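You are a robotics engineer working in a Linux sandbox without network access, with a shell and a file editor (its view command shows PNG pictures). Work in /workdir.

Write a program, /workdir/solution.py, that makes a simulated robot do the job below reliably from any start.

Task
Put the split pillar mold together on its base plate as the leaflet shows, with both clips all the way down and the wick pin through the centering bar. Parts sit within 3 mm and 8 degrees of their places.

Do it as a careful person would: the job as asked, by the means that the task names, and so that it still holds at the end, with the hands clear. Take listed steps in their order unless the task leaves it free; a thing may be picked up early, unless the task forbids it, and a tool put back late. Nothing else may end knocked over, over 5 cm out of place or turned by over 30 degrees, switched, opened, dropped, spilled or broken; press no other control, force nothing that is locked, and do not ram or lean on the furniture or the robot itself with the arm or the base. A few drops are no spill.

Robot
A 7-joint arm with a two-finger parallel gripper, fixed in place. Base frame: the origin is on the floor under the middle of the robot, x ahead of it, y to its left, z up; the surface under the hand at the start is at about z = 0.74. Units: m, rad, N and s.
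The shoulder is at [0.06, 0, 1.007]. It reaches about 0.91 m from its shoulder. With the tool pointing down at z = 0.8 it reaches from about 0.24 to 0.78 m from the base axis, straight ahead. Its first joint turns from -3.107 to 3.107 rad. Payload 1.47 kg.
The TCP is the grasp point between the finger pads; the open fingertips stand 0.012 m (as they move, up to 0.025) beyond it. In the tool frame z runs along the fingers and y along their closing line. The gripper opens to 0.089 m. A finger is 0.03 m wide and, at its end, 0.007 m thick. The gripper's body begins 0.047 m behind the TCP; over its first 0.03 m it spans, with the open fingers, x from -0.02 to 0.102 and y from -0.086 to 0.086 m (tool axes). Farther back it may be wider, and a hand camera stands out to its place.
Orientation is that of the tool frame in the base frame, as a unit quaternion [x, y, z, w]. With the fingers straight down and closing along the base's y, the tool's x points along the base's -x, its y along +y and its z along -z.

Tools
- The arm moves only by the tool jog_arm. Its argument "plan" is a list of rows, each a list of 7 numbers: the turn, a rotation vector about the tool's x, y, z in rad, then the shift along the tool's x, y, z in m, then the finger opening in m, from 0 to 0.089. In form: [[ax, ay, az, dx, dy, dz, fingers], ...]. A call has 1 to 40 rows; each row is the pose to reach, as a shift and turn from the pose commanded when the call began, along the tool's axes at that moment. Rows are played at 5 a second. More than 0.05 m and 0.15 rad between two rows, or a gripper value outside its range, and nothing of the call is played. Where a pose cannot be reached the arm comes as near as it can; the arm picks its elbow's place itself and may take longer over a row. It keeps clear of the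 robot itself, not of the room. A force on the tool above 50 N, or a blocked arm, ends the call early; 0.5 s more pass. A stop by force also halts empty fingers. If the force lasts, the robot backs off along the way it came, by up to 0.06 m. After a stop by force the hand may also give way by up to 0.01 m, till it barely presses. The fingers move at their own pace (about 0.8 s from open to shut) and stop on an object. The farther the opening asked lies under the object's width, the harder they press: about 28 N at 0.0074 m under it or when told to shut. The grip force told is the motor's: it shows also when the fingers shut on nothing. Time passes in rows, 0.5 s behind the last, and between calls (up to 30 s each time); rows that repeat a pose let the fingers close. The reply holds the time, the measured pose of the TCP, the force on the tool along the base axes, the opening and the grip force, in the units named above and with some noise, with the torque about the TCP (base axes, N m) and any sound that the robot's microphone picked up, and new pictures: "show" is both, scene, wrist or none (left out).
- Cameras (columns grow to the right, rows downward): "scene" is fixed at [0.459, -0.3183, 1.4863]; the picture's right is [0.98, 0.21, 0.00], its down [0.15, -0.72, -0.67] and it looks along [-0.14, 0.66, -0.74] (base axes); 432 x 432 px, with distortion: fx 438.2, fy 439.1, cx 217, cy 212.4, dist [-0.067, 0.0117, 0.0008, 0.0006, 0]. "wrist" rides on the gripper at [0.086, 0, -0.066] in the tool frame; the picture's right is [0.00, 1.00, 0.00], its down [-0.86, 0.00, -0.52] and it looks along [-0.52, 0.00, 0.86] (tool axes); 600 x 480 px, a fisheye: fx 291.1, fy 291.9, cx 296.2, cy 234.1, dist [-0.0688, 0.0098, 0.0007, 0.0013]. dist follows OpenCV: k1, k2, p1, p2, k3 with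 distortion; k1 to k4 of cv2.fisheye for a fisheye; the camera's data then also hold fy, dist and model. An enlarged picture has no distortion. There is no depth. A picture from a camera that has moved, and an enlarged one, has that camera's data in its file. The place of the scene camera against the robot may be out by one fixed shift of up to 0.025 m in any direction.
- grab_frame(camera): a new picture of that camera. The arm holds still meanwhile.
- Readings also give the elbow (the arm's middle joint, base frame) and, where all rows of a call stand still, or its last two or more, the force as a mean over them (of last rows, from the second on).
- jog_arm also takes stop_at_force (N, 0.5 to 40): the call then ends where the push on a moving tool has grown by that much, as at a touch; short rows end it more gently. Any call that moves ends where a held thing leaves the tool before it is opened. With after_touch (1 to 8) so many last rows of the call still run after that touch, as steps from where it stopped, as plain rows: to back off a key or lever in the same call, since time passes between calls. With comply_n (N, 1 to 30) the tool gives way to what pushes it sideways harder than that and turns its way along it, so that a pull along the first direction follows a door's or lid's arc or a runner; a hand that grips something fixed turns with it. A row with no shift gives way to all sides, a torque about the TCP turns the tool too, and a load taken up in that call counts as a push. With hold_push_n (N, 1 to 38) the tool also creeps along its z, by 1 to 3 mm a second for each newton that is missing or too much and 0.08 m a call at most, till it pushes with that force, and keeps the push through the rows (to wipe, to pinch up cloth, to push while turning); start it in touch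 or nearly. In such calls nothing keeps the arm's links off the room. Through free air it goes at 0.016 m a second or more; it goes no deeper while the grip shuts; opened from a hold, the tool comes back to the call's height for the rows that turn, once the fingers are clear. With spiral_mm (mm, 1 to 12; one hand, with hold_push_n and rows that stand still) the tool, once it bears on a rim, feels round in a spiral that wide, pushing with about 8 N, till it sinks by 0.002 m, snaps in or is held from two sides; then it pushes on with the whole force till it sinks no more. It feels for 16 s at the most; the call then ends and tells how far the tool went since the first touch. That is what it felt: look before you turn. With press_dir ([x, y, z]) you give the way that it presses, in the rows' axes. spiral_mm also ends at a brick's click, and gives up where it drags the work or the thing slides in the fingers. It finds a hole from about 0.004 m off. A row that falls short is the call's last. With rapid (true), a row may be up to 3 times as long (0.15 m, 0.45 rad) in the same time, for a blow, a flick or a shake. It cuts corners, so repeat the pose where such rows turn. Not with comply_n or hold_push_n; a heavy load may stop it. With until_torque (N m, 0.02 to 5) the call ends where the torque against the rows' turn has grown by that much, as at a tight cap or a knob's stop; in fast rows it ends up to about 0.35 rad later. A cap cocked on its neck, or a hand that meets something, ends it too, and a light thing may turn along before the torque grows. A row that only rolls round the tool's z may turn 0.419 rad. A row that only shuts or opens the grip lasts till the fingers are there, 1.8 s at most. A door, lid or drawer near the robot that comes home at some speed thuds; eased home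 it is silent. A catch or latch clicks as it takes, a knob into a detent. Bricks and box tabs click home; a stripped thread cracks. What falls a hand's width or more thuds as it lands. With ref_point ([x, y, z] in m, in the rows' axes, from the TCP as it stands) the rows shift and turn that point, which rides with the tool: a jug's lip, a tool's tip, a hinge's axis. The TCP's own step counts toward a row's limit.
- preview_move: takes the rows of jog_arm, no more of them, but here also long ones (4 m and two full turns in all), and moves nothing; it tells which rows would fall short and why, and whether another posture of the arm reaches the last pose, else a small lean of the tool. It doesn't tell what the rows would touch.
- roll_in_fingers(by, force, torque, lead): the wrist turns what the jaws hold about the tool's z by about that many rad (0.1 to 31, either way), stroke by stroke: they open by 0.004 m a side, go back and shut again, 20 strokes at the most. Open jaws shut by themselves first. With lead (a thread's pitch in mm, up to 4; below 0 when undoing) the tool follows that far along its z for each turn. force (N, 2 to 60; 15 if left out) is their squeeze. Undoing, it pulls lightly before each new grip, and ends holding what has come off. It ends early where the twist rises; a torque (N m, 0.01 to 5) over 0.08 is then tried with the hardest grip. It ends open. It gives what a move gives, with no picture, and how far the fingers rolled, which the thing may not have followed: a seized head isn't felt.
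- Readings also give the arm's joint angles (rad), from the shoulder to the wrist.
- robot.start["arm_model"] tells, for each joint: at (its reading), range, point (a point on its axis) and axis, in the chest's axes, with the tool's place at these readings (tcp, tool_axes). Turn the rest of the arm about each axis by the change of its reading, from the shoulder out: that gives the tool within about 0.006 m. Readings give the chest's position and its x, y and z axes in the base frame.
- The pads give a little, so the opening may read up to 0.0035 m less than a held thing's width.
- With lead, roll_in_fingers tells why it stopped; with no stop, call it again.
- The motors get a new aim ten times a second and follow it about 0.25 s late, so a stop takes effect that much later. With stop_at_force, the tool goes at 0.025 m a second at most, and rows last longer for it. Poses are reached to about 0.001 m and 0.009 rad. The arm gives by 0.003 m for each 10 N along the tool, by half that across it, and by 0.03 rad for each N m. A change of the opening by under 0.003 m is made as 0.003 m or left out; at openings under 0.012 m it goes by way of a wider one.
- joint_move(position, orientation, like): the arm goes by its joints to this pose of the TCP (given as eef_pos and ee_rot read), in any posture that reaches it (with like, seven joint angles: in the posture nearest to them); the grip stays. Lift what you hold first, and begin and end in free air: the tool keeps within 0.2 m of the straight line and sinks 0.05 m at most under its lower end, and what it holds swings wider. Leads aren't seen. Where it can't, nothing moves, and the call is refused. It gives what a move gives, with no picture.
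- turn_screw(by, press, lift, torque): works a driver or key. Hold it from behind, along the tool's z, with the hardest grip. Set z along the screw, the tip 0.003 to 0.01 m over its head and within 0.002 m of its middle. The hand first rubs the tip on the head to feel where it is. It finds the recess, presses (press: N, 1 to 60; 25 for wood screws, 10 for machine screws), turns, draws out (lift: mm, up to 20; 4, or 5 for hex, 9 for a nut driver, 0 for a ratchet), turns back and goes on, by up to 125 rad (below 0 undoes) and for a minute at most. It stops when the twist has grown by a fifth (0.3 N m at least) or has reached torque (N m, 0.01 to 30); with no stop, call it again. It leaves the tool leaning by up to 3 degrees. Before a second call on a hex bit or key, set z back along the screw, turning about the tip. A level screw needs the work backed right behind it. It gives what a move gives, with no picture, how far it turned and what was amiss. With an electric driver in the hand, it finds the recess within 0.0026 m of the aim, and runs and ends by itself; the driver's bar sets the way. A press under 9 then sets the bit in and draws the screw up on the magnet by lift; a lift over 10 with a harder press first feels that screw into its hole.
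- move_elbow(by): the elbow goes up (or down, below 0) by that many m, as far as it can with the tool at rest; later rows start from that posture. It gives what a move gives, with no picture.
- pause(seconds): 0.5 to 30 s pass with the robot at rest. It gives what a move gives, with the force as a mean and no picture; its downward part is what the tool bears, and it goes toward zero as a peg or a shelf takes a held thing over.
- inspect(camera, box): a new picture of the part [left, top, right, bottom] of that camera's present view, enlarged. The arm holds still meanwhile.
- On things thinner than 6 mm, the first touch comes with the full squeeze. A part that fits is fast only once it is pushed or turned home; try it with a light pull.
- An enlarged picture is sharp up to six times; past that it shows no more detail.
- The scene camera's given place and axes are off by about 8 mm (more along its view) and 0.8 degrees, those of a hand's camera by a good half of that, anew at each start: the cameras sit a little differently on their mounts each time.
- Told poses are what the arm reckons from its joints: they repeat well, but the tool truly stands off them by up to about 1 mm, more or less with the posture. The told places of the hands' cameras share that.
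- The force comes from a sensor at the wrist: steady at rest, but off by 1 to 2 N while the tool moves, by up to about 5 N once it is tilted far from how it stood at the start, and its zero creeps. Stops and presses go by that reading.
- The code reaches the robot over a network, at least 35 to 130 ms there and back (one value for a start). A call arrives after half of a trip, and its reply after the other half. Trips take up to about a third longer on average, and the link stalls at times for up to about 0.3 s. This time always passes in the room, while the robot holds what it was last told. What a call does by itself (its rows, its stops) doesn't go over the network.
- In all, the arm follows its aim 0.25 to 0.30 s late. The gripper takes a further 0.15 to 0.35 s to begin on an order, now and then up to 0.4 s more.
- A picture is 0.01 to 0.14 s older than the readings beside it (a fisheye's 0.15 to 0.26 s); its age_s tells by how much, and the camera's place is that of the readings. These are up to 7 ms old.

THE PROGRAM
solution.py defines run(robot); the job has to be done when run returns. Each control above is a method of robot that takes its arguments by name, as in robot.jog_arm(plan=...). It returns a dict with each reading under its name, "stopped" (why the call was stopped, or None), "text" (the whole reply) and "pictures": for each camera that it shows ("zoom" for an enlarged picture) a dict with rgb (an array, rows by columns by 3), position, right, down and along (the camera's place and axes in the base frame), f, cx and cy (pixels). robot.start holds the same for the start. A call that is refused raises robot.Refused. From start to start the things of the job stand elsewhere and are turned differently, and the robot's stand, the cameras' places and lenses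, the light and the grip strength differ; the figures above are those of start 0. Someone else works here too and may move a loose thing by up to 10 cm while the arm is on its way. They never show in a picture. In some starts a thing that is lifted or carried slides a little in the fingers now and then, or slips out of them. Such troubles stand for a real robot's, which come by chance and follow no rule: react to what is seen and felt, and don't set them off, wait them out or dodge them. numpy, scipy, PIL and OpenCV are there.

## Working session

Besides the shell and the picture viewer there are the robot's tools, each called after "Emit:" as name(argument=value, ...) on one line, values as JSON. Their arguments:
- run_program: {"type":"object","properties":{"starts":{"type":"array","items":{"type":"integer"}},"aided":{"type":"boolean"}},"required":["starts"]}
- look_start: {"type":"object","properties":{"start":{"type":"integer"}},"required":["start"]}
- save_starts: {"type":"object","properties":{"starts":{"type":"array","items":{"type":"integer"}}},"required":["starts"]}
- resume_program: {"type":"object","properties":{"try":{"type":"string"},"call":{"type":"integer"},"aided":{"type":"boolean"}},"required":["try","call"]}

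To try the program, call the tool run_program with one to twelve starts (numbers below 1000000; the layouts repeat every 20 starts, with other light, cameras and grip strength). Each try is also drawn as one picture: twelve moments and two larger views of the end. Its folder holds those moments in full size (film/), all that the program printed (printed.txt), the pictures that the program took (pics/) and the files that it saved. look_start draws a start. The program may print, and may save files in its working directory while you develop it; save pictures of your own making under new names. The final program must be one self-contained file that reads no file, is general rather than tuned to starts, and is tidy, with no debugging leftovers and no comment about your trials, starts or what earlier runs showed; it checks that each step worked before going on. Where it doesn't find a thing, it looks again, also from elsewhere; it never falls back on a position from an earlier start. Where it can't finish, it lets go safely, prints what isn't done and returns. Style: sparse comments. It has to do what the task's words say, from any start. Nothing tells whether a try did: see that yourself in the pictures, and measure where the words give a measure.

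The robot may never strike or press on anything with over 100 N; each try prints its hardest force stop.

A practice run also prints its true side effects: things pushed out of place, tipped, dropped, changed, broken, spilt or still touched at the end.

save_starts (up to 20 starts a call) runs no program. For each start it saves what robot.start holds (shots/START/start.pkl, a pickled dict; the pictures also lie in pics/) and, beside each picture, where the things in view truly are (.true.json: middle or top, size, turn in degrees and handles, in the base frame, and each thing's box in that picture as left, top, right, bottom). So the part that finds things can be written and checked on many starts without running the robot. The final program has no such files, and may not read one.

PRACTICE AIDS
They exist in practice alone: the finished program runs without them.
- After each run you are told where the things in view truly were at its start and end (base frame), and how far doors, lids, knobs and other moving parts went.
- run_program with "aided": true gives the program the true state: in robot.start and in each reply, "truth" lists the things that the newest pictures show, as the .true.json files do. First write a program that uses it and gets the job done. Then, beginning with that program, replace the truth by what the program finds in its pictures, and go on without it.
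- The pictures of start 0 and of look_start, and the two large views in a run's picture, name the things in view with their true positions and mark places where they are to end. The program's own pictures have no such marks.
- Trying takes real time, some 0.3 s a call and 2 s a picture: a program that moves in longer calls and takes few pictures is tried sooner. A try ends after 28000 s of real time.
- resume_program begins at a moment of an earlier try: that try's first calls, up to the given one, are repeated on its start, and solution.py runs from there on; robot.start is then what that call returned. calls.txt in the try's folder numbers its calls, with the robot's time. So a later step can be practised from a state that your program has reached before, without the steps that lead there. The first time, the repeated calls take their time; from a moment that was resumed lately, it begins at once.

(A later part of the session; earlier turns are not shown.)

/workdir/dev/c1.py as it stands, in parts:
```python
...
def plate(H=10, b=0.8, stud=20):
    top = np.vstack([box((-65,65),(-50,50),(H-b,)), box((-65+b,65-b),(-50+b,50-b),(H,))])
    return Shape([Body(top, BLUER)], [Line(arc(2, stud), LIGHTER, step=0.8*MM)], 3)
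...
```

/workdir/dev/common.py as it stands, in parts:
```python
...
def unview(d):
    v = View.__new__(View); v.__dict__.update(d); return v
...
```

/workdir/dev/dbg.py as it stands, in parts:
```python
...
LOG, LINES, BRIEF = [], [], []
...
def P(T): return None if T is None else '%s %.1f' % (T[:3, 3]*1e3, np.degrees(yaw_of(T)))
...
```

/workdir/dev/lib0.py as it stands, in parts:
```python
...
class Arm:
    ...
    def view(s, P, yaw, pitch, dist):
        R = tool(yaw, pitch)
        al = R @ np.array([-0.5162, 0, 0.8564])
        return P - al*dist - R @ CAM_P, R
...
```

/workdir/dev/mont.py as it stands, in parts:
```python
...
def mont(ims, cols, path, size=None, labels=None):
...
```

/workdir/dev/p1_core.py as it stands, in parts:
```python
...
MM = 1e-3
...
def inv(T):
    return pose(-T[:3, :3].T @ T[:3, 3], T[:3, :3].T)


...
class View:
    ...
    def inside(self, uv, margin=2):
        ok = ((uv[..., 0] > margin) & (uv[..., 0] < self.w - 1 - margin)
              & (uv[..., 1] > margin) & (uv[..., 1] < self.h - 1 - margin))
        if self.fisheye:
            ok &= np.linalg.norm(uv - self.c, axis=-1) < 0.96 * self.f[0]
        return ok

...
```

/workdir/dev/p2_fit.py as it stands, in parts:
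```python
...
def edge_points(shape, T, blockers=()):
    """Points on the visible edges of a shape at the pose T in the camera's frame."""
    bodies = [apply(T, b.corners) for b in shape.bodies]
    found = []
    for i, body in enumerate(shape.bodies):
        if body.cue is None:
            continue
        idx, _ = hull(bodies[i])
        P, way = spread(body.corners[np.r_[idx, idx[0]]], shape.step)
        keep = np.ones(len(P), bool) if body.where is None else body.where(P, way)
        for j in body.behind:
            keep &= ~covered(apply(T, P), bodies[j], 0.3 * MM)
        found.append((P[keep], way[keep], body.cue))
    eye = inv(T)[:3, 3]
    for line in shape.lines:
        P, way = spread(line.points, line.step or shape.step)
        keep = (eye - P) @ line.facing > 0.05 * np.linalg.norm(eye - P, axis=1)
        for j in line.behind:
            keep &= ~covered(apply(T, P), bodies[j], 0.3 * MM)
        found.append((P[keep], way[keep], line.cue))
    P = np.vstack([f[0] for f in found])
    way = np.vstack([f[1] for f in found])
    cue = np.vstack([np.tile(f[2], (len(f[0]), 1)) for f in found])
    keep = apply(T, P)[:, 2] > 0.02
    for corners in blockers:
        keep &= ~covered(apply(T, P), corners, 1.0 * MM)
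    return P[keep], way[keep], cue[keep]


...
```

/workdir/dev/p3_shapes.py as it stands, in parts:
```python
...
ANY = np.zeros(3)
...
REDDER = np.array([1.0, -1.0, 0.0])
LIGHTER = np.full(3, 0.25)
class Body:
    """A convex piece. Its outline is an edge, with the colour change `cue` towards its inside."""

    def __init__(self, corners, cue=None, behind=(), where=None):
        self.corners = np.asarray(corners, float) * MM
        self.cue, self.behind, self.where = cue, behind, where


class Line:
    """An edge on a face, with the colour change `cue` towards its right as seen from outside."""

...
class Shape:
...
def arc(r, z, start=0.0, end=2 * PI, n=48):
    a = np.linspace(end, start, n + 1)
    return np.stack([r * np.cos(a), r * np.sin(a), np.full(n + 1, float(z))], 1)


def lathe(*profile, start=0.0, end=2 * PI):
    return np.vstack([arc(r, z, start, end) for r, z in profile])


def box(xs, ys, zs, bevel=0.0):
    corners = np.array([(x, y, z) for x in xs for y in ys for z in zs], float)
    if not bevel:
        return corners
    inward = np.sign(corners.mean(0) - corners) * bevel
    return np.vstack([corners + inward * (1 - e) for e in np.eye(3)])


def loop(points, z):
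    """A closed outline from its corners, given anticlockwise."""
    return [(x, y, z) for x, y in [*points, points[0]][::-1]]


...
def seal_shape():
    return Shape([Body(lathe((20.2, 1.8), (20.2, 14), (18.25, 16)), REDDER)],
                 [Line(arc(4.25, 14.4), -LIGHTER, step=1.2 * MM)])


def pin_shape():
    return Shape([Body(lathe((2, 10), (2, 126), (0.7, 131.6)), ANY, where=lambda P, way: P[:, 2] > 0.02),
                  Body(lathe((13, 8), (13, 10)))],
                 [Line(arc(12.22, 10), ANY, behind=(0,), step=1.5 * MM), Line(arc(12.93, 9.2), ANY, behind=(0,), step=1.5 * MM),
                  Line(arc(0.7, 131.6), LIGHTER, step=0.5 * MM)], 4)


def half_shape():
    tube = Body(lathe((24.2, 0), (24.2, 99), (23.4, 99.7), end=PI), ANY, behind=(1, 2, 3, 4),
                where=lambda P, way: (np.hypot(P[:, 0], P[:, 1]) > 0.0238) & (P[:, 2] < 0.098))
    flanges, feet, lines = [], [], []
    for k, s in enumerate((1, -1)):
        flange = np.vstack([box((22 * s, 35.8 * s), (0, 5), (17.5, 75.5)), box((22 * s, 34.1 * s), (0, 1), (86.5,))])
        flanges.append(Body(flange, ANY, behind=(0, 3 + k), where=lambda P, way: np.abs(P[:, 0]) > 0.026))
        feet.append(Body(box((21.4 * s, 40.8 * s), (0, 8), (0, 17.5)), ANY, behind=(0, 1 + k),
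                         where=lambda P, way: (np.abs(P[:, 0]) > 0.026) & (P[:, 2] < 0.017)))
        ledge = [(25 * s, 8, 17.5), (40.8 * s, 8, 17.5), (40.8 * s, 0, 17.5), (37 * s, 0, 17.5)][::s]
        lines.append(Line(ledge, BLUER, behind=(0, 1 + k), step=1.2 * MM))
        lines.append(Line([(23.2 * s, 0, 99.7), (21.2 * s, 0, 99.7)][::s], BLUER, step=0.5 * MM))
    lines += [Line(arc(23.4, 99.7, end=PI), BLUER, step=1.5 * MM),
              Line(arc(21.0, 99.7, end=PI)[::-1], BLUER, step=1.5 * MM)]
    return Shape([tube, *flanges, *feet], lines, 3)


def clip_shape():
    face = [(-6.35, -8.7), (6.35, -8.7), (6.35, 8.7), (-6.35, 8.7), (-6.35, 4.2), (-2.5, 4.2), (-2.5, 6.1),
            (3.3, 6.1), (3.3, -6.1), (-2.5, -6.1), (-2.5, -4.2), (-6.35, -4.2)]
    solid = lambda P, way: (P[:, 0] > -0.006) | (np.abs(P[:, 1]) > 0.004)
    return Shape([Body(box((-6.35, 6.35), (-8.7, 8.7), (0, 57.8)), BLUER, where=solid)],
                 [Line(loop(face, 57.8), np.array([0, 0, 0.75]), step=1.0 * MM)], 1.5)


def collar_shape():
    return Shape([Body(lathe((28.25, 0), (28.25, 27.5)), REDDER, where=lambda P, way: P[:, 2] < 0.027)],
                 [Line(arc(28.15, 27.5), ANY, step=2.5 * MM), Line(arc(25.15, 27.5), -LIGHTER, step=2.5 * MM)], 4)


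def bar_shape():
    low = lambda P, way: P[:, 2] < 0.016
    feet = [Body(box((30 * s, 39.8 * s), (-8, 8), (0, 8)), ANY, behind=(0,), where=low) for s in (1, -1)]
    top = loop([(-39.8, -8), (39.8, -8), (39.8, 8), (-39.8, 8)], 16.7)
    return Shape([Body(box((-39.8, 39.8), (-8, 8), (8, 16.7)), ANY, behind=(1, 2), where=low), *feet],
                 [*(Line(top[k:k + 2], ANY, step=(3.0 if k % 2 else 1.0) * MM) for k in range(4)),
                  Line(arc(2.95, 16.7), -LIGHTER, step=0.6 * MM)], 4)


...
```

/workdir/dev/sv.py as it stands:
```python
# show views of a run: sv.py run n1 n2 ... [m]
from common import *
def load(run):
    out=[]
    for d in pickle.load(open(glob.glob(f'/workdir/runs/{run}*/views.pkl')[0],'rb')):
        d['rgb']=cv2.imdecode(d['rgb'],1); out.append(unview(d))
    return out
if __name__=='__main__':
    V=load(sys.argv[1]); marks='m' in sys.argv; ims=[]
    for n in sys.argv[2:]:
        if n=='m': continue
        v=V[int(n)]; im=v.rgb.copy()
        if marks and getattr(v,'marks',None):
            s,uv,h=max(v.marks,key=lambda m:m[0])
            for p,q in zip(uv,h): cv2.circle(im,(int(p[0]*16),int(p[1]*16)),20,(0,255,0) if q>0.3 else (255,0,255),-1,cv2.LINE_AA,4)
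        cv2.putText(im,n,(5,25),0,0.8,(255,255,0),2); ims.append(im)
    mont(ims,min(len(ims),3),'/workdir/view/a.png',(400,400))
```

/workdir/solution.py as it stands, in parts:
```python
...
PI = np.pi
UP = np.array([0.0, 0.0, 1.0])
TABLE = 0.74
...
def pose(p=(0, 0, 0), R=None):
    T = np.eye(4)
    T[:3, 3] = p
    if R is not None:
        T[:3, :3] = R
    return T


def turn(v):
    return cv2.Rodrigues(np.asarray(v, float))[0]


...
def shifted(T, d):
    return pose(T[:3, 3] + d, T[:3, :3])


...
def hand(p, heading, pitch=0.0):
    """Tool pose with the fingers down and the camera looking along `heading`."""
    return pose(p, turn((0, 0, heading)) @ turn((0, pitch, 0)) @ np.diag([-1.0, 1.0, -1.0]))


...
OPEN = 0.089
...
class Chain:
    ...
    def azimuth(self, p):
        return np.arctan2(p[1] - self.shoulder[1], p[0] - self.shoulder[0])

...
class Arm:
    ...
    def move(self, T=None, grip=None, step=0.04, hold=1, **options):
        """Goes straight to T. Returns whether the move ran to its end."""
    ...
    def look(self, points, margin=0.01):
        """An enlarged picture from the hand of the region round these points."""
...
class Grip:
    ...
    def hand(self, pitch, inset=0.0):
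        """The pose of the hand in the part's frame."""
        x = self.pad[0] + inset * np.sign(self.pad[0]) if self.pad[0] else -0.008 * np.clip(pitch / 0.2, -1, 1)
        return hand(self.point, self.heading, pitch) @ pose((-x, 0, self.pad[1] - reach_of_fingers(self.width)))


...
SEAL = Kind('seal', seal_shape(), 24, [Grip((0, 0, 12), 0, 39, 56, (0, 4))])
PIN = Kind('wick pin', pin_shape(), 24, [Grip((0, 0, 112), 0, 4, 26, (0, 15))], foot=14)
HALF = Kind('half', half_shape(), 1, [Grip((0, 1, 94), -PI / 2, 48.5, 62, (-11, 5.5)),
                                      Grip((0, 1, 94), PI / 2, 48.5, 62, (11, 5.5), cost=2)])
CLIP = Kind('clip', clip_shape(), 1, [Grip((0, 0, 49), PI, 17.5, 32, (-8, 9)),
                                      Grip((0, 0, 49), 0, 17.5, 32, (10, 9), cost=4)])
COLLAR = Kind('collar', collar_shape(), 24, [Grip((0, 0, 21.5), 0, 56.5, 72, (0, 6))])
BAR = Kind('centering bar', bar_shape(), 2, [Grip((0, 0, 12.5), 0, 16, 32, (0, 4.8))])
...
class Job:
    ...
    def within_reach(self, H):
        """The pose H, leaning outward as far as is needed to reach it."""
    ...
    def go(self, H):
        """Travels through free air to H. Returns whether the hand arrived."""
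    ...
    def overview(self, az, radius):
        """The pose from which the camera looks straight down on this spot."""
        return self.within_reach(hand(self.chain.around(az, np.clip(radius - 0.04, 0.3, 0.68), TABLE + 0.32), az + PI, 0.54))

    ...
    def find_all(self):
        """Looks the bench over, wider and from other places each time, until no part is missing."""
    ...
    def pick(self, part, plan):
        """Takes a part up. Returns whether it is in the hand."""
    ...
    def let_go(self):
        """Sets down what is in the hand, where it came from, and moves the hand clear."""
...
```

View /workdir/view/a.png

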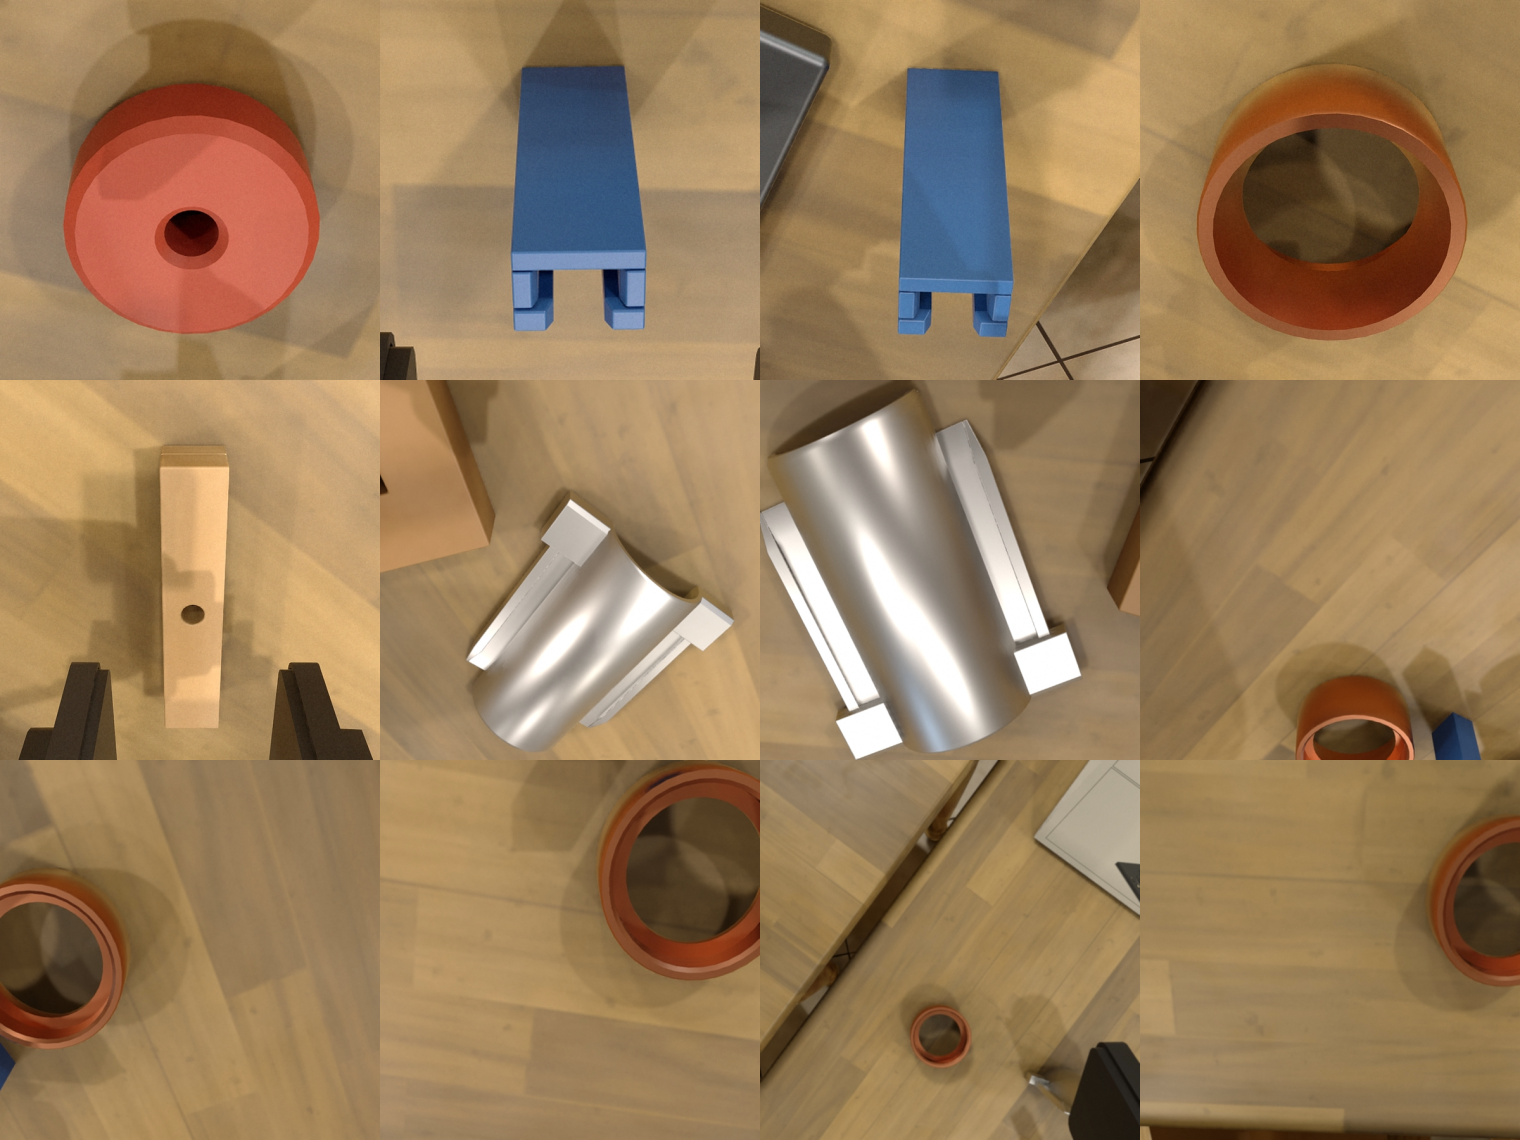

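```bash
cd /workdir/runs; for k in seal "wick pin" half clip collar "centering bar"; do echo "== $k"; grep -h "inspect_seat $k" 012*/trace.txt 020*/trace.txt 022*/trace.txt | sed "s/.*inspect_seat $k//" | cut -c1-75; done; grep -h "inspect_seat UNS\|UNSEEN" 02*/trace.txt | cut -c1-120; grep -h "press\|short" 020*/trace.txt 022*/trace.txt | awk '{$1="";print}' | sed 's/insert //' | sort | awk '{k=$1" "$2; if(k!=p){printf "\n%s:",k; p=k}; printf " %s",$NF}'
```

```text
== seal
 [ 1.1 -0.8  1.6  0.1  0.2  0. ] #26 0.87/98 0.87/98
 [ 1.2  0.1  2.9 -0.1  0.2 -0. ] #26 0.86/98 0.86/98
 [ 0.6 -1.   2.   0.1  0.3 -0.2] #26 0.87/98 0.87/98
 [-1.   0.2  2.5  0.  -0.2 -0.1] #30 0.88/98 0.88/98
 [ 1.2 -0.5  2.9 -0.1  0.2 -0.1] #26 0.86/98 0.87/98
 [ 1.5 -0.5  2.7  0.   0.3 -0. ] #26 0.86/98 0.86/98
 [-0.8  0.3  2.4  0.1  0.1  0.2] #24 0.84/98 0.84/98
 [ 1.2 -0.4  2.3  0.4  0.5  0. ] #26 0.84/98 0.84/98
 [-0.4  0.9  2.5 -0.6 -0.6  0.2] #26 0.82/98 0.83/98
 [ 0.6  1.1  2.3 -0.6  0.5 -0.1] #26 0.83/98 0.84/98
 [ 1.6 -0.1  2.5  0.1  0.5  0.1] #26 0.85/98 0.86/98
 [-0.4  0.5  2.1 -0.  -0.   0.1] #26 0.87/98 0.87/98
 [ 1.2  0.1  2.1 -0.1  0.4  0. ] #24 0.87/98 0.87/98
== wick pin
 [ 0.2 -0.3 -1.5  0.3 -0.3 -0.2] #37 0.82/132 0.82/132
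 [ 0.1 -0.2  1.7 -0.  -0.1  0. ] #34 0.83/132 0.83/132
 [ 0.5 -0.3 -1.6  0.6 -0.3  0. ] #34 0.83/132 0.83/132
 [-0.7  0.2 -6.3 -0.1 -0.1 -0.1] #38 0.83/132 0.83/132
 [ 0.7  0.4  1.4 -0.2  0.1  0. ] #34 0.84/132 0.84/132
 [ 0.5  0.1  1.3 -0.3 -0.1 -0.1] #34 0.84/132 0.84/132
 [ 0.7  0.3  1.4 -0.1 -0.1  0. ] #32 0.83/132 0.83/132
 [ 0.7  0.   1.8  0.4  0.  -0. ] #34 0.69/162 0.68/162
 [ 0.6  0.3  1.4  0.2 -0.2 -0. ] #34 0.71/164 0.70/164
 [ 0.7  0.2  0.4 -0.   0.3 -0. ] #34 0.77/164 0.77/164
 [ 0.6 -0.1  1.8 -0.   0.3  0.2] #34 0.70/163 0.70/163
 [0.2 0.1 1.3 0.1 0.  0.3] #34 0.71/163 0.71/163
 [0.3 0.  1.6 0.3 0.2 0.1] #32 0.69/164 0.68/164
== half
 [ 0.5 -0.4  0.6 -0.4 -0.1  0.3] #45 0.53/235 0.53/235
 [-0.4 -0.4  1.1 -0.1 -0.3  0.9] #53 0.43/235 0.47/235
 [-0.1  0.4  1.1 -0.   0.1  0.1] #42 0.58/235 0.59/235
 [-0.7  0.1  1.   0.4  0.3 -0.4] #53 0.55/235 0.55/235
 [ 0.5 -0.   0.7 -0.  -0.2 -0.4] #42 0.55/234 0.55/234
 [-0.2  0.5  0.2  0.4 -0.1 -1.7] #54 0.43/203 0.43/203
 [ 0.4  0.8  1.3  0.1 -0.2  0.1] #46 0.65/235 0.65/235
 [-0.2  0.9  1.7  0.  -0.1 -0.1] #63 0.52/238 0.52/238
 [-0.3 -0.3  1.2  0.2 -0.1 -0.2] #42 0.56/235 0.56/235
 [-0.   0.9  1.3  0.2  0.  -0.2] #50 0.58/235 0.58/235
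 [ 0.8 -0.   1.4  0.1 -0.1  0. ] #42 0.71/235 0.71/235
 [-0.6  0.6  1.7  0.  -0.2 -0.7] #54 0.51/241 0.51/241
 [ 0.   0.9  0.9  0.3  0.1 -0.2] #40 0.65/235 0.65/235
 [-0.7  0.5  1.1  0.4  0.1 -0.1] #48 0.53/236 0.53/236
 [ 0.2  0.2  0.9 -0.2 -0.   0. ] #42 0.49/233 0.50/233
 [-0.4 -0.1  1.  -0.1  0.2 -0.2] #42 0.54/234 0.54/234
 [-0.1  0.6  1.   0.2  0.3  0.1] #50 0.65/236 0.65/236
 [-0.1  0.1  0.8 -0.1  0.1  0.2] #42 0.56/235 0.56/235
 [-0.8 -0.1  0.5  0.2  0.1 -0.4] #50 0.53/235 0.54/235
 [ 0.1  0.5  1.2 -0.  -0.2 -0.1] #42 0.54/236 0.54/236
 [ 0.4  0.4  1.1  0.  -0.2  0.4] #50 0.62/238 0.62/238
 [-0.8  0.5  0.4  0.3 -0.   0.1] #42 0.52/236 0.52/236
 [-0.   0.3  0.3  0.2  0.1 -0.3] #40 0.53/235 0.56/235
 UNSEEN IN SEAT half #52 0.40/203 0.40/203
== clip
 [ 0.3 -0.5  1.2 -0.2  0.6  0.3] #61 0.82/199 0.82/199
 [ 0.6 -0.1  1.4 -0.2  0.6 -0.3] #69 0.82/199 0.82/199
 [ 1.   1.   2.1 -0.   0.3  0.5] #61 0.83/199 0.83/199
 [ 0.4 -0.6  2.   0.2  0.3  0.1] #69 0.83/199 0.83/199
 [ 0.4 -0.9  1.3 -0.1  0.5  0.4] #62 0.83/199 0.83/199
 [ 0.2  0.1  1.6 -0.1  0.4  0.3] #70 0.82/199 0.82/199
 [ 0.7  0.3  1.9 -0.   0.4  0.1] #71 0.85/199 0.85/199
 [-0.  -0.9  2.  -0.2 -0.2 -0.4] #79 0.84/199 0.84/199
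 [ 0.6 -0.2  1.8 -0.2  0.2  0.7] #58 0.81/199 0.81/199
 [ 1.1  0.3  2.2 -0.1  0.4 -0.1] #66 0.84/199 0.84/199
 [ 1.2 -0.   2.  -0.1  0.2 -0. ] #62 0.81/199 0.81/199
 [ 0.3 -0.1  2.4 -0.1  0.3 -0.1] #70 0.84/199 0.84/199
 [0.7 0.  1.9 0.  0.5 0.3] #56 0.81/199 0.81/199
 [ 0.5 -0.   2.2  0.1  0.2  0.4] #64 0.83/199 0.83/199
 [ 1.6  0.   1.2  0.2  0.2 -0.4] #61 0.83/199 0.65/199
 [-0.3  0.2  1.8  0.2  0.4  0.1] #75 0.81/199 0.81/199
 [ 0.6  0.2  1.7  0.2  0.5 -0.2] #58 0.83/199 0.83/199
 [ 1.   0.3  1.8  0.1  0.4 -0.5] #66 0.84/199 0.84/199
 [ 0.3 -0.4  2.1 -0.1  0.6 -0.5] #64 0.80/199 0.80/199
 [ 1.6 -0.7  1.9 -0.2  0.6  0.2] #72 0.84/199 0.63/199
== collar
 [ 0.1 -0.5  1.2 -0.7  0.1 -0.3] #77 0.71/152 0.71/152
 [ 1.   0.2  1.9 -0.3 -1.   0.1] #81 0.74/152 0.74/152
 [ 0.6 -0.5  1.7 -0.6 -0.4  0.1] #78 0.75/154 0.75/154
 [ 0.8 -0.5  2.  -0.7 -0.3 -0.7] #87 0.70/153 0.70/153
 [ 0.9  0.   2.  -0.5 -0.8  1.1] #78 0.76/154 0.76/154
 [ 0.6  0.2  1.7 -0.4 -0.9 -0.4] #72 0.73/153 0.73/153
 [ 1.4  0.1  1.2 -0.2 -0.7 -0. ] #83 0.77/165 0.77/165
 [ 1.5 -0.4  1.6 -0.  -0.6  0.8] #74 0.77/165 0.77/165
== centering bar
 [-0.4  0.3  0.3  0.3 -0.2  0. ] #85 0.76/127 0.76/127
 [-0.5 -0.1  0.6  0.   0.4  0.1] #89 0.69/127 0.68/127
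 [ 0.   0.4  0.2  0.1  0.  -0.1] #86 0.73/126 0.42/126
 [-0.7  0.5  1.  -0.1 -0.3 -2.5] #86 0.79/127 0.79/127
 [ 0.2  0.3  0.6 -0.1 -0.3 -0.2] #80 0.76/126 0.76/126
 [-0.4 -1.   0.2 -0.1  0.2  0.1] #91 0.80/126 0.80/126
 [-0.4 -0.   0.5 -0.1  0.  -0.1] #82 0.77/127 0.77/127
  202 inspect_seat half UNSEEN IN SEAT half #52 0.40/203 0.40/203

centering bar: -0.1 -0.2
clip short: -0.0 -0.0 -0.1 -0.1 0.0 0.1
collar short: 0.1 0.1
half short: -0.1 -0.1 -0.2 -0.2 0.0 0.1 0.2 0.2 0.3 0.4
press press: -0.1 0.5 0.8 -0.3 -0.3 -0.4 -0.4 -0.4 -0.4 -0.4 -0.4 -0.8 0.0 0.3 0.4
seal short: -0.0 1.8 2.1 2.1 2.2 3.1
short -1.8: -1.8
short -1.9: -1.9
short 0.0: 0.0
short 0.6: 0.6 0.6
short 0.7: 0.7
short 0.8: 0.8 0.8 0.8
short 0.9: 0.9 0.9 0.9 0.9 0.9
short 1.0: 1.0 1.0 1.0
short 1.1: 1.1 1.1 1.1 1.1
short 1.2: 1.2 1.2 1.2
short 1.3: 1.3 1.3 1.3
short 1.4: 1.4 1.4 1.4 1.4
short 1.5: 1.5 1.5
short 1.6: 1.6 1.6 1.6 1.6 1.6
short 1.8: 1.8
short 2.2: 2.2 2.2
short 2.7: 2.7
short 2.9: 2.9 2.9
short 3.2: 3.2
wick pin: -0.7 0.1 0.6 0.8 1.2 2.1
```

```bash
cd /workdir/dev; cat > t_drop.py <<'E'


def _run(robot):
    job = Job(robot); arm = job.arm
    job.find_all()
    rng = np.random.default_rng(int(abs(job.plate.pose[0, 3]) * 1e5))
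    seats = [s for st in job.steps for s in st]
    names = {SEAL: 'mold seal', PIN: 'wick pin', HALF: 'mold half', CLIP: 'mold clip', COLLAR: 'pouring collar', BAR: 'centering bar'}
    cases = []
    for k in rng.permutation(8):
        part, seat = job.parts[k], seats[k]
        try:
            plan = job.plan(part, seat)
            p = part.pose[:3, 3].copy()
            if plan is None or not job.pick(part, plan): continue
            share = rng.uniform(0.1, 1.0)
            d = (job.plate.pose[:3, 3] - p) * share * [1, 1, 0]
            way = d / np.linalg.norm(d) * 0.06
            H = shifted(arm.aim, d - way); H = H @ pose(R=turn((0, rng.uniform(-0.25, 0.25), 0)))
            if not job.go(H):
                job.let_go(); continue
            v = arm.aim[:3, :3].T @ way * rng.uniform(0.3, 2)
            arm.now = robot.jog_arm(plan=[[0, 0, 0, *map(float, v * i / 4), min(OPEN, plan.grip.width + 0.004)] for i in (1, 2, 3, 4, 4, 4, 4)])
            arm.aim = arm.tool; job.held = None; arm.move(grip=OPEN, hold=3)
            spot = np.r_[(arm.tool @ job.in_hand)[:2, 3], TABLE]
            az, radius = job.chain.azimuth(spot), job.chain.radius(spot)
            n0 = len(LOG)
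            for side in (-0.04, 0.04):
                if job.go(job.overview(az + side / radius, radius)):
                    arm.move(); arm.look(spot, 0.2)
            n1 = len(LOG)
            r = robot.grab_frame(camera='wrist')
            others = [q.pose[:3, 3] for q in job.parts if q is not part and q.kind is part.kind and q.pose is not None]
            T = [t for t in r['truth'] if t['name'] == names[part.kind] and all(np.linalg.norm((np.array(t['centre']) - o)[:2]) > 0.02 for o in others)]
            part.pose = None
            if not T: print('not in view', part.kind.name); continue
            t = min(T, key=lambda t: np.linalg.norm(np.array(t['centre']) - spot)); c = np.array(t['centre'])
            aim = c + np.r_[rng.normal(0, 0.005, 2), 0]
            for h in job.chain.azimuth(c) + PI + np.array([-2.3, -0.8, 0.8, 2.3]):
                if job.go(job.within_reach(hand(np.r_[aim[:2] - 0.05 * np.array([np.cos(h), np.sin(h)]), TABLE + 0.21], h))):
                    arm.move(); arm.look(aim, np.linalg.norm(np.ptp(part.kind.corners, axis=0)) / 2 + 0.02)
            cases.append(dict(kind=part.kind.name, spot=spot, n=(n0, n1, len(LOG)), truth=t, plate=job.plate.pose))
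            print(part.kind.name, 'went %.0f z %.0f;' % (1e3 * np.linalg.norm((c - spot)[:2]), 1e3 * (c[2] - TABLE)), end=' ')
            part.pose = pose(c - UP * 0.01); part.seat = seat
        except GiveUp as e: print(e)
    pickle.dump(cases, open('cases.pkl', 'wb'))
E
cat p[0-9]_*.py dbg.py t_drop.py > ../solution.py; python3 -m py_compile ../solution.py
```

```text
(no output)
```

Emit:
run_program(starts=[0,1,2,4,6,12], aided=true)

```text
start 0: the program ran to its end; ended at 350 s after 268 calls; force stops 0; side effects: pm collar was dropped, not set down; pm half was dropped, not set down; pm half was dropped, not set down; picture: runs/024_start0/film.png
truly, at the start (base frame, m): mold base plate middle [0.394, 0.378, 0.75], turned -147.0 degrees; mold seal middle [0.195, 0.315, 0.748], turned -1.0 degrees; wick pin middle [0.597, 0.264, 0.82], turned -56.0 degrees; mold half middle [0.24, 0.456, 0.79], turned -23.0 degrees; mold half middle [0.546, 0.179, 0.79], turned 87.0 degrees; mold clip middle [0.349, 0.194, 0.769], turned -90.0 degrees; mold clip middle [0.178, 0.495, 0.769], turned 143.0 degrees; pouring collar middle [0.119, 0.563, 0.754], turned 176.0 degrees; centering bar middle [0.626, 0.057, 0.748], turned -110.0 degrees; fall candle middle [-0.045, 0.719, 0.824], turned -41.0 degrees; pillar mold leaflet middle [0.468, 0.639, 0.873], turned -44.0 degrees
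truly, at the end (base frame, m): 
half went 193 z 12; collar went 31 z 14; seal went 38 z 8; clip went 269 z 9; not in view clip
not in view wick pin
not in view centering bar
not in view half
 | real 295 s

start 1: the program ran to its end; ended at 325 s after 246 calls; force stops 0; side effects: pm half was dropped, not set down; pm half was dropped, not set down; pm collar was dropped, not set down; picture: runs/024_start1/film.png
truly, at the start (base frame, m): mold base plate middle [0.395, 0.257, 0.75], turned -140.0 degrees; mold seal middle [0.269, 0.424, 0.748], turned 81.0 degrees; wick pin middle [0.605, 0.349, 0.82], turned -41.0 degrees; mold half middle [0.352, 0.385, 0.79], turned -42.0 degrees; mold half middle [0.658, 0.151, 0.79], turned 141.0 degrees; mold clip middle [0.355, 0.163, 0.769], turned -25.0 degrees; mold clip middle [0.254, 0.542, 0.769], turned 137.0 degrees; pouring collar middle [0.219, 0.612, 0.754], turned -125.0 degrees; centering bar middle [0.532, 0.111, 0.748], turned -7.0 degrees; wick pin holder middle [0.605, 0.349, 0.751], turned -41.0 degrees
truly, at the end (base frame, m): mold base plate middle [0.395, 0.257, 0.75], turned -140.0 degrees; mold seal middle [0.292, 0.303, 0.748], turned 49.0 degrees; wick pin middle [0.534, 0.401, 0.759], turned -175.0 degrees; mold half middle [0.279, 0.365, 0.769], turned -86.0 degrees; mold half middle [0.579, 0.267, 0.752], turned 107.0 degrees; mold clip middle [0.316, 0.203, 0.746], turned 84.0 degrees; mold clip middle [0.362, 0.495, 0.749], turned -147.0 degrees; pouring collar middle [0.267, 0.408, 0.754], turned -157.0 degrees; centering bar middle [0.594, 0.163, 0.748], turned -7.0 degrees; wick pin holder middle [0.605, 0.349, 0.751], turned -41.0 degrees
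not in view seal
not in view half
not in view wick pin
not in view collar
half went 61 z 29; clip went 85 z 9; clip went 86 z 6; unseen centering bar; again centering bar | real 285 s

start 2: the program ran to its end; ended at 98 s after 80 calls; force stops 0; side effects: none; picture: runs/024_start2/film.png
truly, at the start (base frame, m): mold base plate middle [0.373, 0.152, 0.75], turned 150.0 degrees; mold seal middle [0.581, 0.039, 0.748], turned -47.0 degrees; wick pin middle [0.488, -0.034, 0.82], turned -115.0 degrees; mold half middle [0.498, 0.262, 0.79], turned -94.0 degrees; mold half middle [0.463, -0.267, 0.79], turned 95.0 degrees; mold clip middle [0.435, -0.109, 0.769], turned -75.0 degrees; mold clip middle [0.307, 0.32, 0.769], turned 98.0 degrees; pouring collar middle [0.514, 0.166, 0.754], turned -119.0 degrees; centering bar middle [0.393, 0.003, 0.748], turned 51.0 degrees; wick pin holder middle [0.488, -0.034, 0.751], turned -115.0 degrees
truly, at the end (base frame, m): mold base plate middle [0.373, 0.152, 0.75], turned 150.0 degrees; mold seal middle [0.581, 0.039, 0.748], turned -47.0 degrees; wick pin middle [0.488, -0.034, 0.82], turned -115.0 degrees; mold half middle [0.498, 0.262, 0.79], turned -94.0 degrees; mold half middle [0.463, -0.267, 0.79], turned 95.0 degrees; mold clip middle [0.435, -0.109, 0.769], turned -75.0 degrees; pouring collar middle [0.514, 0.166, 0.754], turned -119.0 degrees; centering bar middle [0.393, 0.003, 0.748], turned 51.0 degrees
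clip went 198 z -685; ine 1039, in plan
    loose, built = self.obstacles(part)
                   ~~~~~~~~~~~~~~^^^^^^
  File "solution.py", line 1008, in obstacles
    built = [columns(p.kind.shape, p.pose) for p in (self.plate, *self.parts)
             ~~~~~~~^^^^^^^^^^^^^^^^^^^^^^
  File "solution.py", line 420, in columns
    return np.vstack(points)
           ~~~~~~~~~^^^^^^^^
    return _nx.concatenate(arrs, 0, dtype=dtype, casting=casting)
           ~~~~~~~~~~~~~~~^^^^^^^^^^^^^^^^^^^^^^^^^^^^^^^^^^^^^^^
ValueError: need at least one array to concatenate

 | real 102 s

start 4: the program ran to its end; ended at 282 s after 225 calls; force stops 0; side effects: pm half was dropped, not set down; pm half was dropped, not set down; pm collar was dropped, not set down; picture: runs/024_start4/film.png
truly, at the start (base frame, m): mold base plate middle [0.341, 0.288, 0.75], turned 105.0 degrees; mold seal middle [0.24, 0.641, 0.748], turned -163.0 degrees; wick pin middle [0.463, 0.416, 0.82], turned -79.0 degrees; mold half middle [0.263, 0.432, 0.79], turned 1.0 degrees; mold half middle [0.658, 0.229, 0.79], turned 115.0 degrees; mold clip middle [0.483, 0.269, 0.769], turned -63.0 degrees; mold clip middle [0.182, 0.466, 0.769], turned 123.0 degrees; pouring collar middle [0.115, 0.418, 0.754], turned -124.0 degrees; centering bar middle [0.502, 0.049, 0.748], turned 177.0 degrees; fall candle middle [-0.08, 0.754, 0.824], turned -41.0 degrees; wick pin holder middle [0.463, 0.416, 0.751], turned -79.0 degrees
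truly, at the end (base frame, m): 
half went 61 z 19; half went 104 z 12; not in view centering bar
not in view wick pin
not in view clip
not in view collar
not in view seal
 | real 245 s

start 6: the program ran to its end; ended at 380 s after 280 calls; force stops 0; side effects: pm half was dropped, not set down; pm half was dropped, not set down; pm collar was dropped, not set down; picture: runs/024_start6/film.png
truly, at the start (base frame, m): mold base plate middle [0.214, 0.46, 0.75], turned -47.0 degrees; mold seal middle [0.176, 0.327, 0.748], turned 68.0 degrees; wick pin middle [0.426, 0.31, 0.82], turned -22.0 degrees; mold half middle [0.344, 0.509, 0.79], turned -40.0 degrees; mold half middle [0.618, 0.222, 0.79], turned 118.0 degrees; mold clip middle [0.275, 0.26, 0.769], turned -71.0 degrees; mold clip middle [0.162, 0.605, 0.769], turned 170.0 degrees; pouring collar middle [0.305, 0.372, 0.754], turned 7.0 degrees; centering bar middle [0.52, 0.263, 0.748], turned -130.0 degrees; pillar mold leaflet middle [0.433, 0.657, 0.873], turned -45.0 degrees; wick pin holder middle [0.426, 0.31, 0.751], turned -22.0 degrees
truly, at the end (base frame, m): 
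centering bar went 64 z 8; half went 151 z 12; wick pin went 85 z 16; half went 86 z 30; seal went 61 z 27; not in view collar
not in view clip
not in view clip
TRAVEL FAILED; TRAVEL FAILED | real 317 s

start 12: the program ran to its end; ended at 400 s after 322 calls; force stops 0; side effects: pm half was dropped, not set down; pm collar was dropped, not set down; pm half was dropped, not set down; picture: runs/024_start12/film.png
truly, at the start (base frame, m): mold base plate middle [0.412, -0.076, 0.75], turned -21.0 degrees; mold seal middle [0.398, 0.127, 0.748], turned -65.0 degrees; wick pin middle [0.6, -0.229, 0.82], turned -86.0 degrees; mold half middle [0.553, 0.158, 0.79], turned -73.0 degrees; mold half middle [0.527, -0.214, 0.79], turned 85.0 degrees; mold clip middle [0.525, -0.117, 0.769], turned -67.0 degrees; mold clip middle [0.475, 0.137, 0.769], turned 80.0 degrees; pouring collar middle [0.579, 0.335, 0.754], turned 173.0 degrees; centering bar middle [0.599, -0.023, 0.748], turned -53.0 degrees; wick pin holder middle [0.6, -0.229, 0.751], turned -86.0 degrees
truly, at the end (base frame, m): mold base plate middle [0.412, -0.076, 0.75], turned -21.0 degrees; mold seal middle [0.434, 0.245, 0.748], turned -65.0 degrees; wick pin middle [0.566, -0.119, 0.747], turned 87.0 degrees; mold half middle [0.518, 0.182, 0.753], turned -6.0 degrees; mold half middle [0.602, -0.164, 0.765], turned 121.0 degrees; mold clip middle [0.69, 0.054, 0.746], turned -131.0 degrees; mold clip middle [0.437, 0.161, 0.746], turned -109.0 degrees; pouring collar middle [0.556, 0.222, 0.762], turned 158.0 degrees; centering bar middle [0.565, -0.055, 0.748], turned 70.0 degrees; wick pin holder middle [0.602, -0.232, 0.751], turned -87.0 degrees; pillar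 mold leaflet middle [0.824, 0.12, 0.873], turned -90.0 degrees; sample candle pair middle [0.82, -0.22, 0.834], turned 90.0 degrees
half went 153 z 25; wick pin went 119 z 7; clip went 14 z 9; clip went 317 z 6; half went 267 z 12; collar went 28 z 22; seal went 189 z 8; centering bar went 56 z 8; TRAVEL FAILED; TRAVEL FAILED | real 336 s
```

```bash
cd /workdir/dev; mkdir -p old; cp p*_*.py dbg.py old/; python3 - <<'E'
import re
s=open('p3_shapes.py').read()
s=s.replace('''    """A convex piece. Its outline is an edge, with the colour change `cue` towards its inside."""

    def __init__(self, corners, cue=None, behind=(), where=None):
        self.corners = np.asarray(corners, float) * MM
        self.cue, self.behind, self.where = cue, behind, where
''','''    """A convex piece. Its outline is an edge, with the colour change `cue` towards its inside.

    Over the height `brim` it is left to the lines on the top face, when that is in view.
    """

    def __init__(self, corners, cue=None, behind=(), where=None, brim=np.inf):
        self.corners = np.asarray(corners, float) * MM
        self.cue, self.behind, self.where, self.brim = cue, behind, where, brim * MM
''')
s=s.replace('''    return Shape([Body(lathe((20.2, 1.8), (20.2, 14), (18.25, 16)), REDDER)],''','''    return Shape([Body(lathe((18.25, 0), (20.2, 1.8), (20.2, 14), (18.25, 16)), REDDER)],''')
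s=s.replace('''                  Body(lathe((13, 8), (13, 10)))],''','''                  Body(lathe((13, 8), (13, 10))), Body(lathe((2, 0), (3, 1), (3, 8)))],''')
s=s.replace('''                  Line(arc(0.7, 131.6), LIGHTER, step=0.5 * MM)], 4)''','''                  Line(arc(12.93, 8.5)[::-1], ANY, -UP, behind=(2,), step=1.5 * MM),
                  Line(arc(0.7, 131.6), LIGHTER, step=0.5 * MM)], 4)''')
s=s.replace('''                where=lambda P, way: (np.hypot(P[:, 0], P[:, 1]) > 0.0238) & (P[:, 2] < 0.098))''','''                where=lambda P, way: np.hypot(P[:, 0], P[:, 1]) > 0.0233, brim=98)''')
s=s.replace('''where=lambda P, way: (np.abs(P[:, 0]) > 0.026) & (P[:, 2] < 0.017)))''','''where=lambda P, way: np.abs(P[:, 0]) > 0.026, brim=17))''')
s=s.replace('''    return Shape([Body(lathe((28.25, 0), (28.25, 27.5)), REDDER, where=lambda P, way: P[:, 2] < 0.027)],
                 [Line(arc(28.15, 27.5), ANY, step=2.5 * MM), Line(arc(25.15, 27.5), -LIGHTER, step=2.5 * MM)], 4)''','''    below = [Line(arc(r, z)[::-1], cue, -UP, step=2.5 * MM) for r, z, cue in ((25.0, 0, -LIGHTER), (21.3, 10.7, -LIGHTER))]
    return Shape([Body(lathe((28.25, 0), (28.25, 27.5)), REDDER, brim=27)],
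                 [Line(arc(28.15, 27.5), ANY, step=2.5 * MM), Line(arc(25.15, 27.5), -LIGHTER, step=2.5 * MM), *below], 4)''')
s=s.replace('''    low = lambda P, way: P[:, 2] < 0.016
    feet = [Body(box((30 * s, 39.8 * s), (-8, 8), (0, 8)), ANY, behind=(0,), where=low) for s in (1, -1)]''','''    feet = [Body(box((30 * s, 39.8 * s), (-8, 8), (0, 8)), ANY, behind=(0,)) for s in (1, -1)]
    soles = [Line([(30 * s, -8 * s, 0), (30 * s, 8 * s, 0)], ANY, -UP, step=1.0 * MM) for s in (1, -1)]''')
s=s.replace('''ANY, behind=(1, 2), where=low), *feet],''','''ANY, behind=(1, 2), brim=16), *feet],''')
s=s.replace('''                  Line(arc(2.95, 16.7), -LIGHTER, step=0.6 * MM)], 4)''','''                  Line(arc(2.95, 16.7), -LIGHTER, step=0.6 * MM),
                  Line(arc(2.95, 8)[::-1], -LIGHTER, -UP, step=0.6 * MM), *soles], 4)''')
s=s.replace('''                 [Line(loop(face, 57.8), np.array([0, 0, 0.75]), step=1.0 * MM)], 1.5)''','''                 [Line(loop(face, 57.8), bright, step=1.0 * MM), Line(loop(face, 0)[::-1], bright, -UP, step=1.0 * MM),
                  *slot], 1.5)''')
s=s.replace('''    solid = lambda P, way: (P[:, 0] > -0.006) | (np.abs(P[:, 1]) > 0.004)
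''','''    solid = lambda P, way: (P[:, 0] > -0.006) | (np.abs(P[:, 1]) > 0.004)
    bright = np.array([0, 0, 0.75])
    slot = [Line([(-6.35, 4.2 * s, 0), (-6.35, 4.2 * s, 57.8)][::-s], bright, (-1, 0, 0)) for s in (1, -1)]
''')
open('p3_shapes.py','w').write(s)
s=open('p2_fit.py').read()
s=s.replace('''    found = []
    for i, body''','''    eye = inv(T)[:3, 3]
    found = []
    for i, body''')
s=s.replace('''        keep = np.ones(len(P), bool) if body.where is None else body.where(P, way)
''','''        keep = (P[:, 2] < body.brim) | (eye[2] < body.brim + 0.02)
        if body.where:
            keep &= body.where(P, way)
''')
s=s.replace('''    eye = inv(T)[:3, 3]
    for line''','''    for line''')
open('p2_fit.py','w').write(s)
E
python3 - <<'E'
from sv import *
ims=[];C=[]
for r in sorted(glob.glob('../runs/024_start*/cases.pkl')):
    run=r.split('/')[2]; V=[unview(dict(d,rgb=cv2.imdecode(d['rgb'],1))) for d in pickle.load(open(r.replace('cases','views'),'rb'))]
    for c in pickle.load(open(r,'rb')):
        a,b,e=c['n']; c['far']=V[a:b]; c['near']=V[b:e]; c['run']=run; C.append(c)
        im=c['near'][1].rgb.copy(); cv2.putText(im,str(len(C)-1),(5,35),0,1.2,(255,255,0),3); ims.append(im)
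print(C[0]['truth'], C[0]['near'][0].rgb.shape)
pickle.dump([{**c,'far':[v.__dict__ for v in c['far']],'near':[v.__dict__ for v in c['near']]} for c in C],open('cases.pkl','wb'))
mont(ims,6,'/workdir/view/a.png',(240,240))
E
```

```text
{'name': 'mold half', 'centre': [0.303, 0.576, 0.752], 'size': [0.082, 0.024, 0.1], 'yaw': 1.0, 'tilt': 90, 'foot_top_z': [0.735, 0.77]} (600, 600, 3)
```

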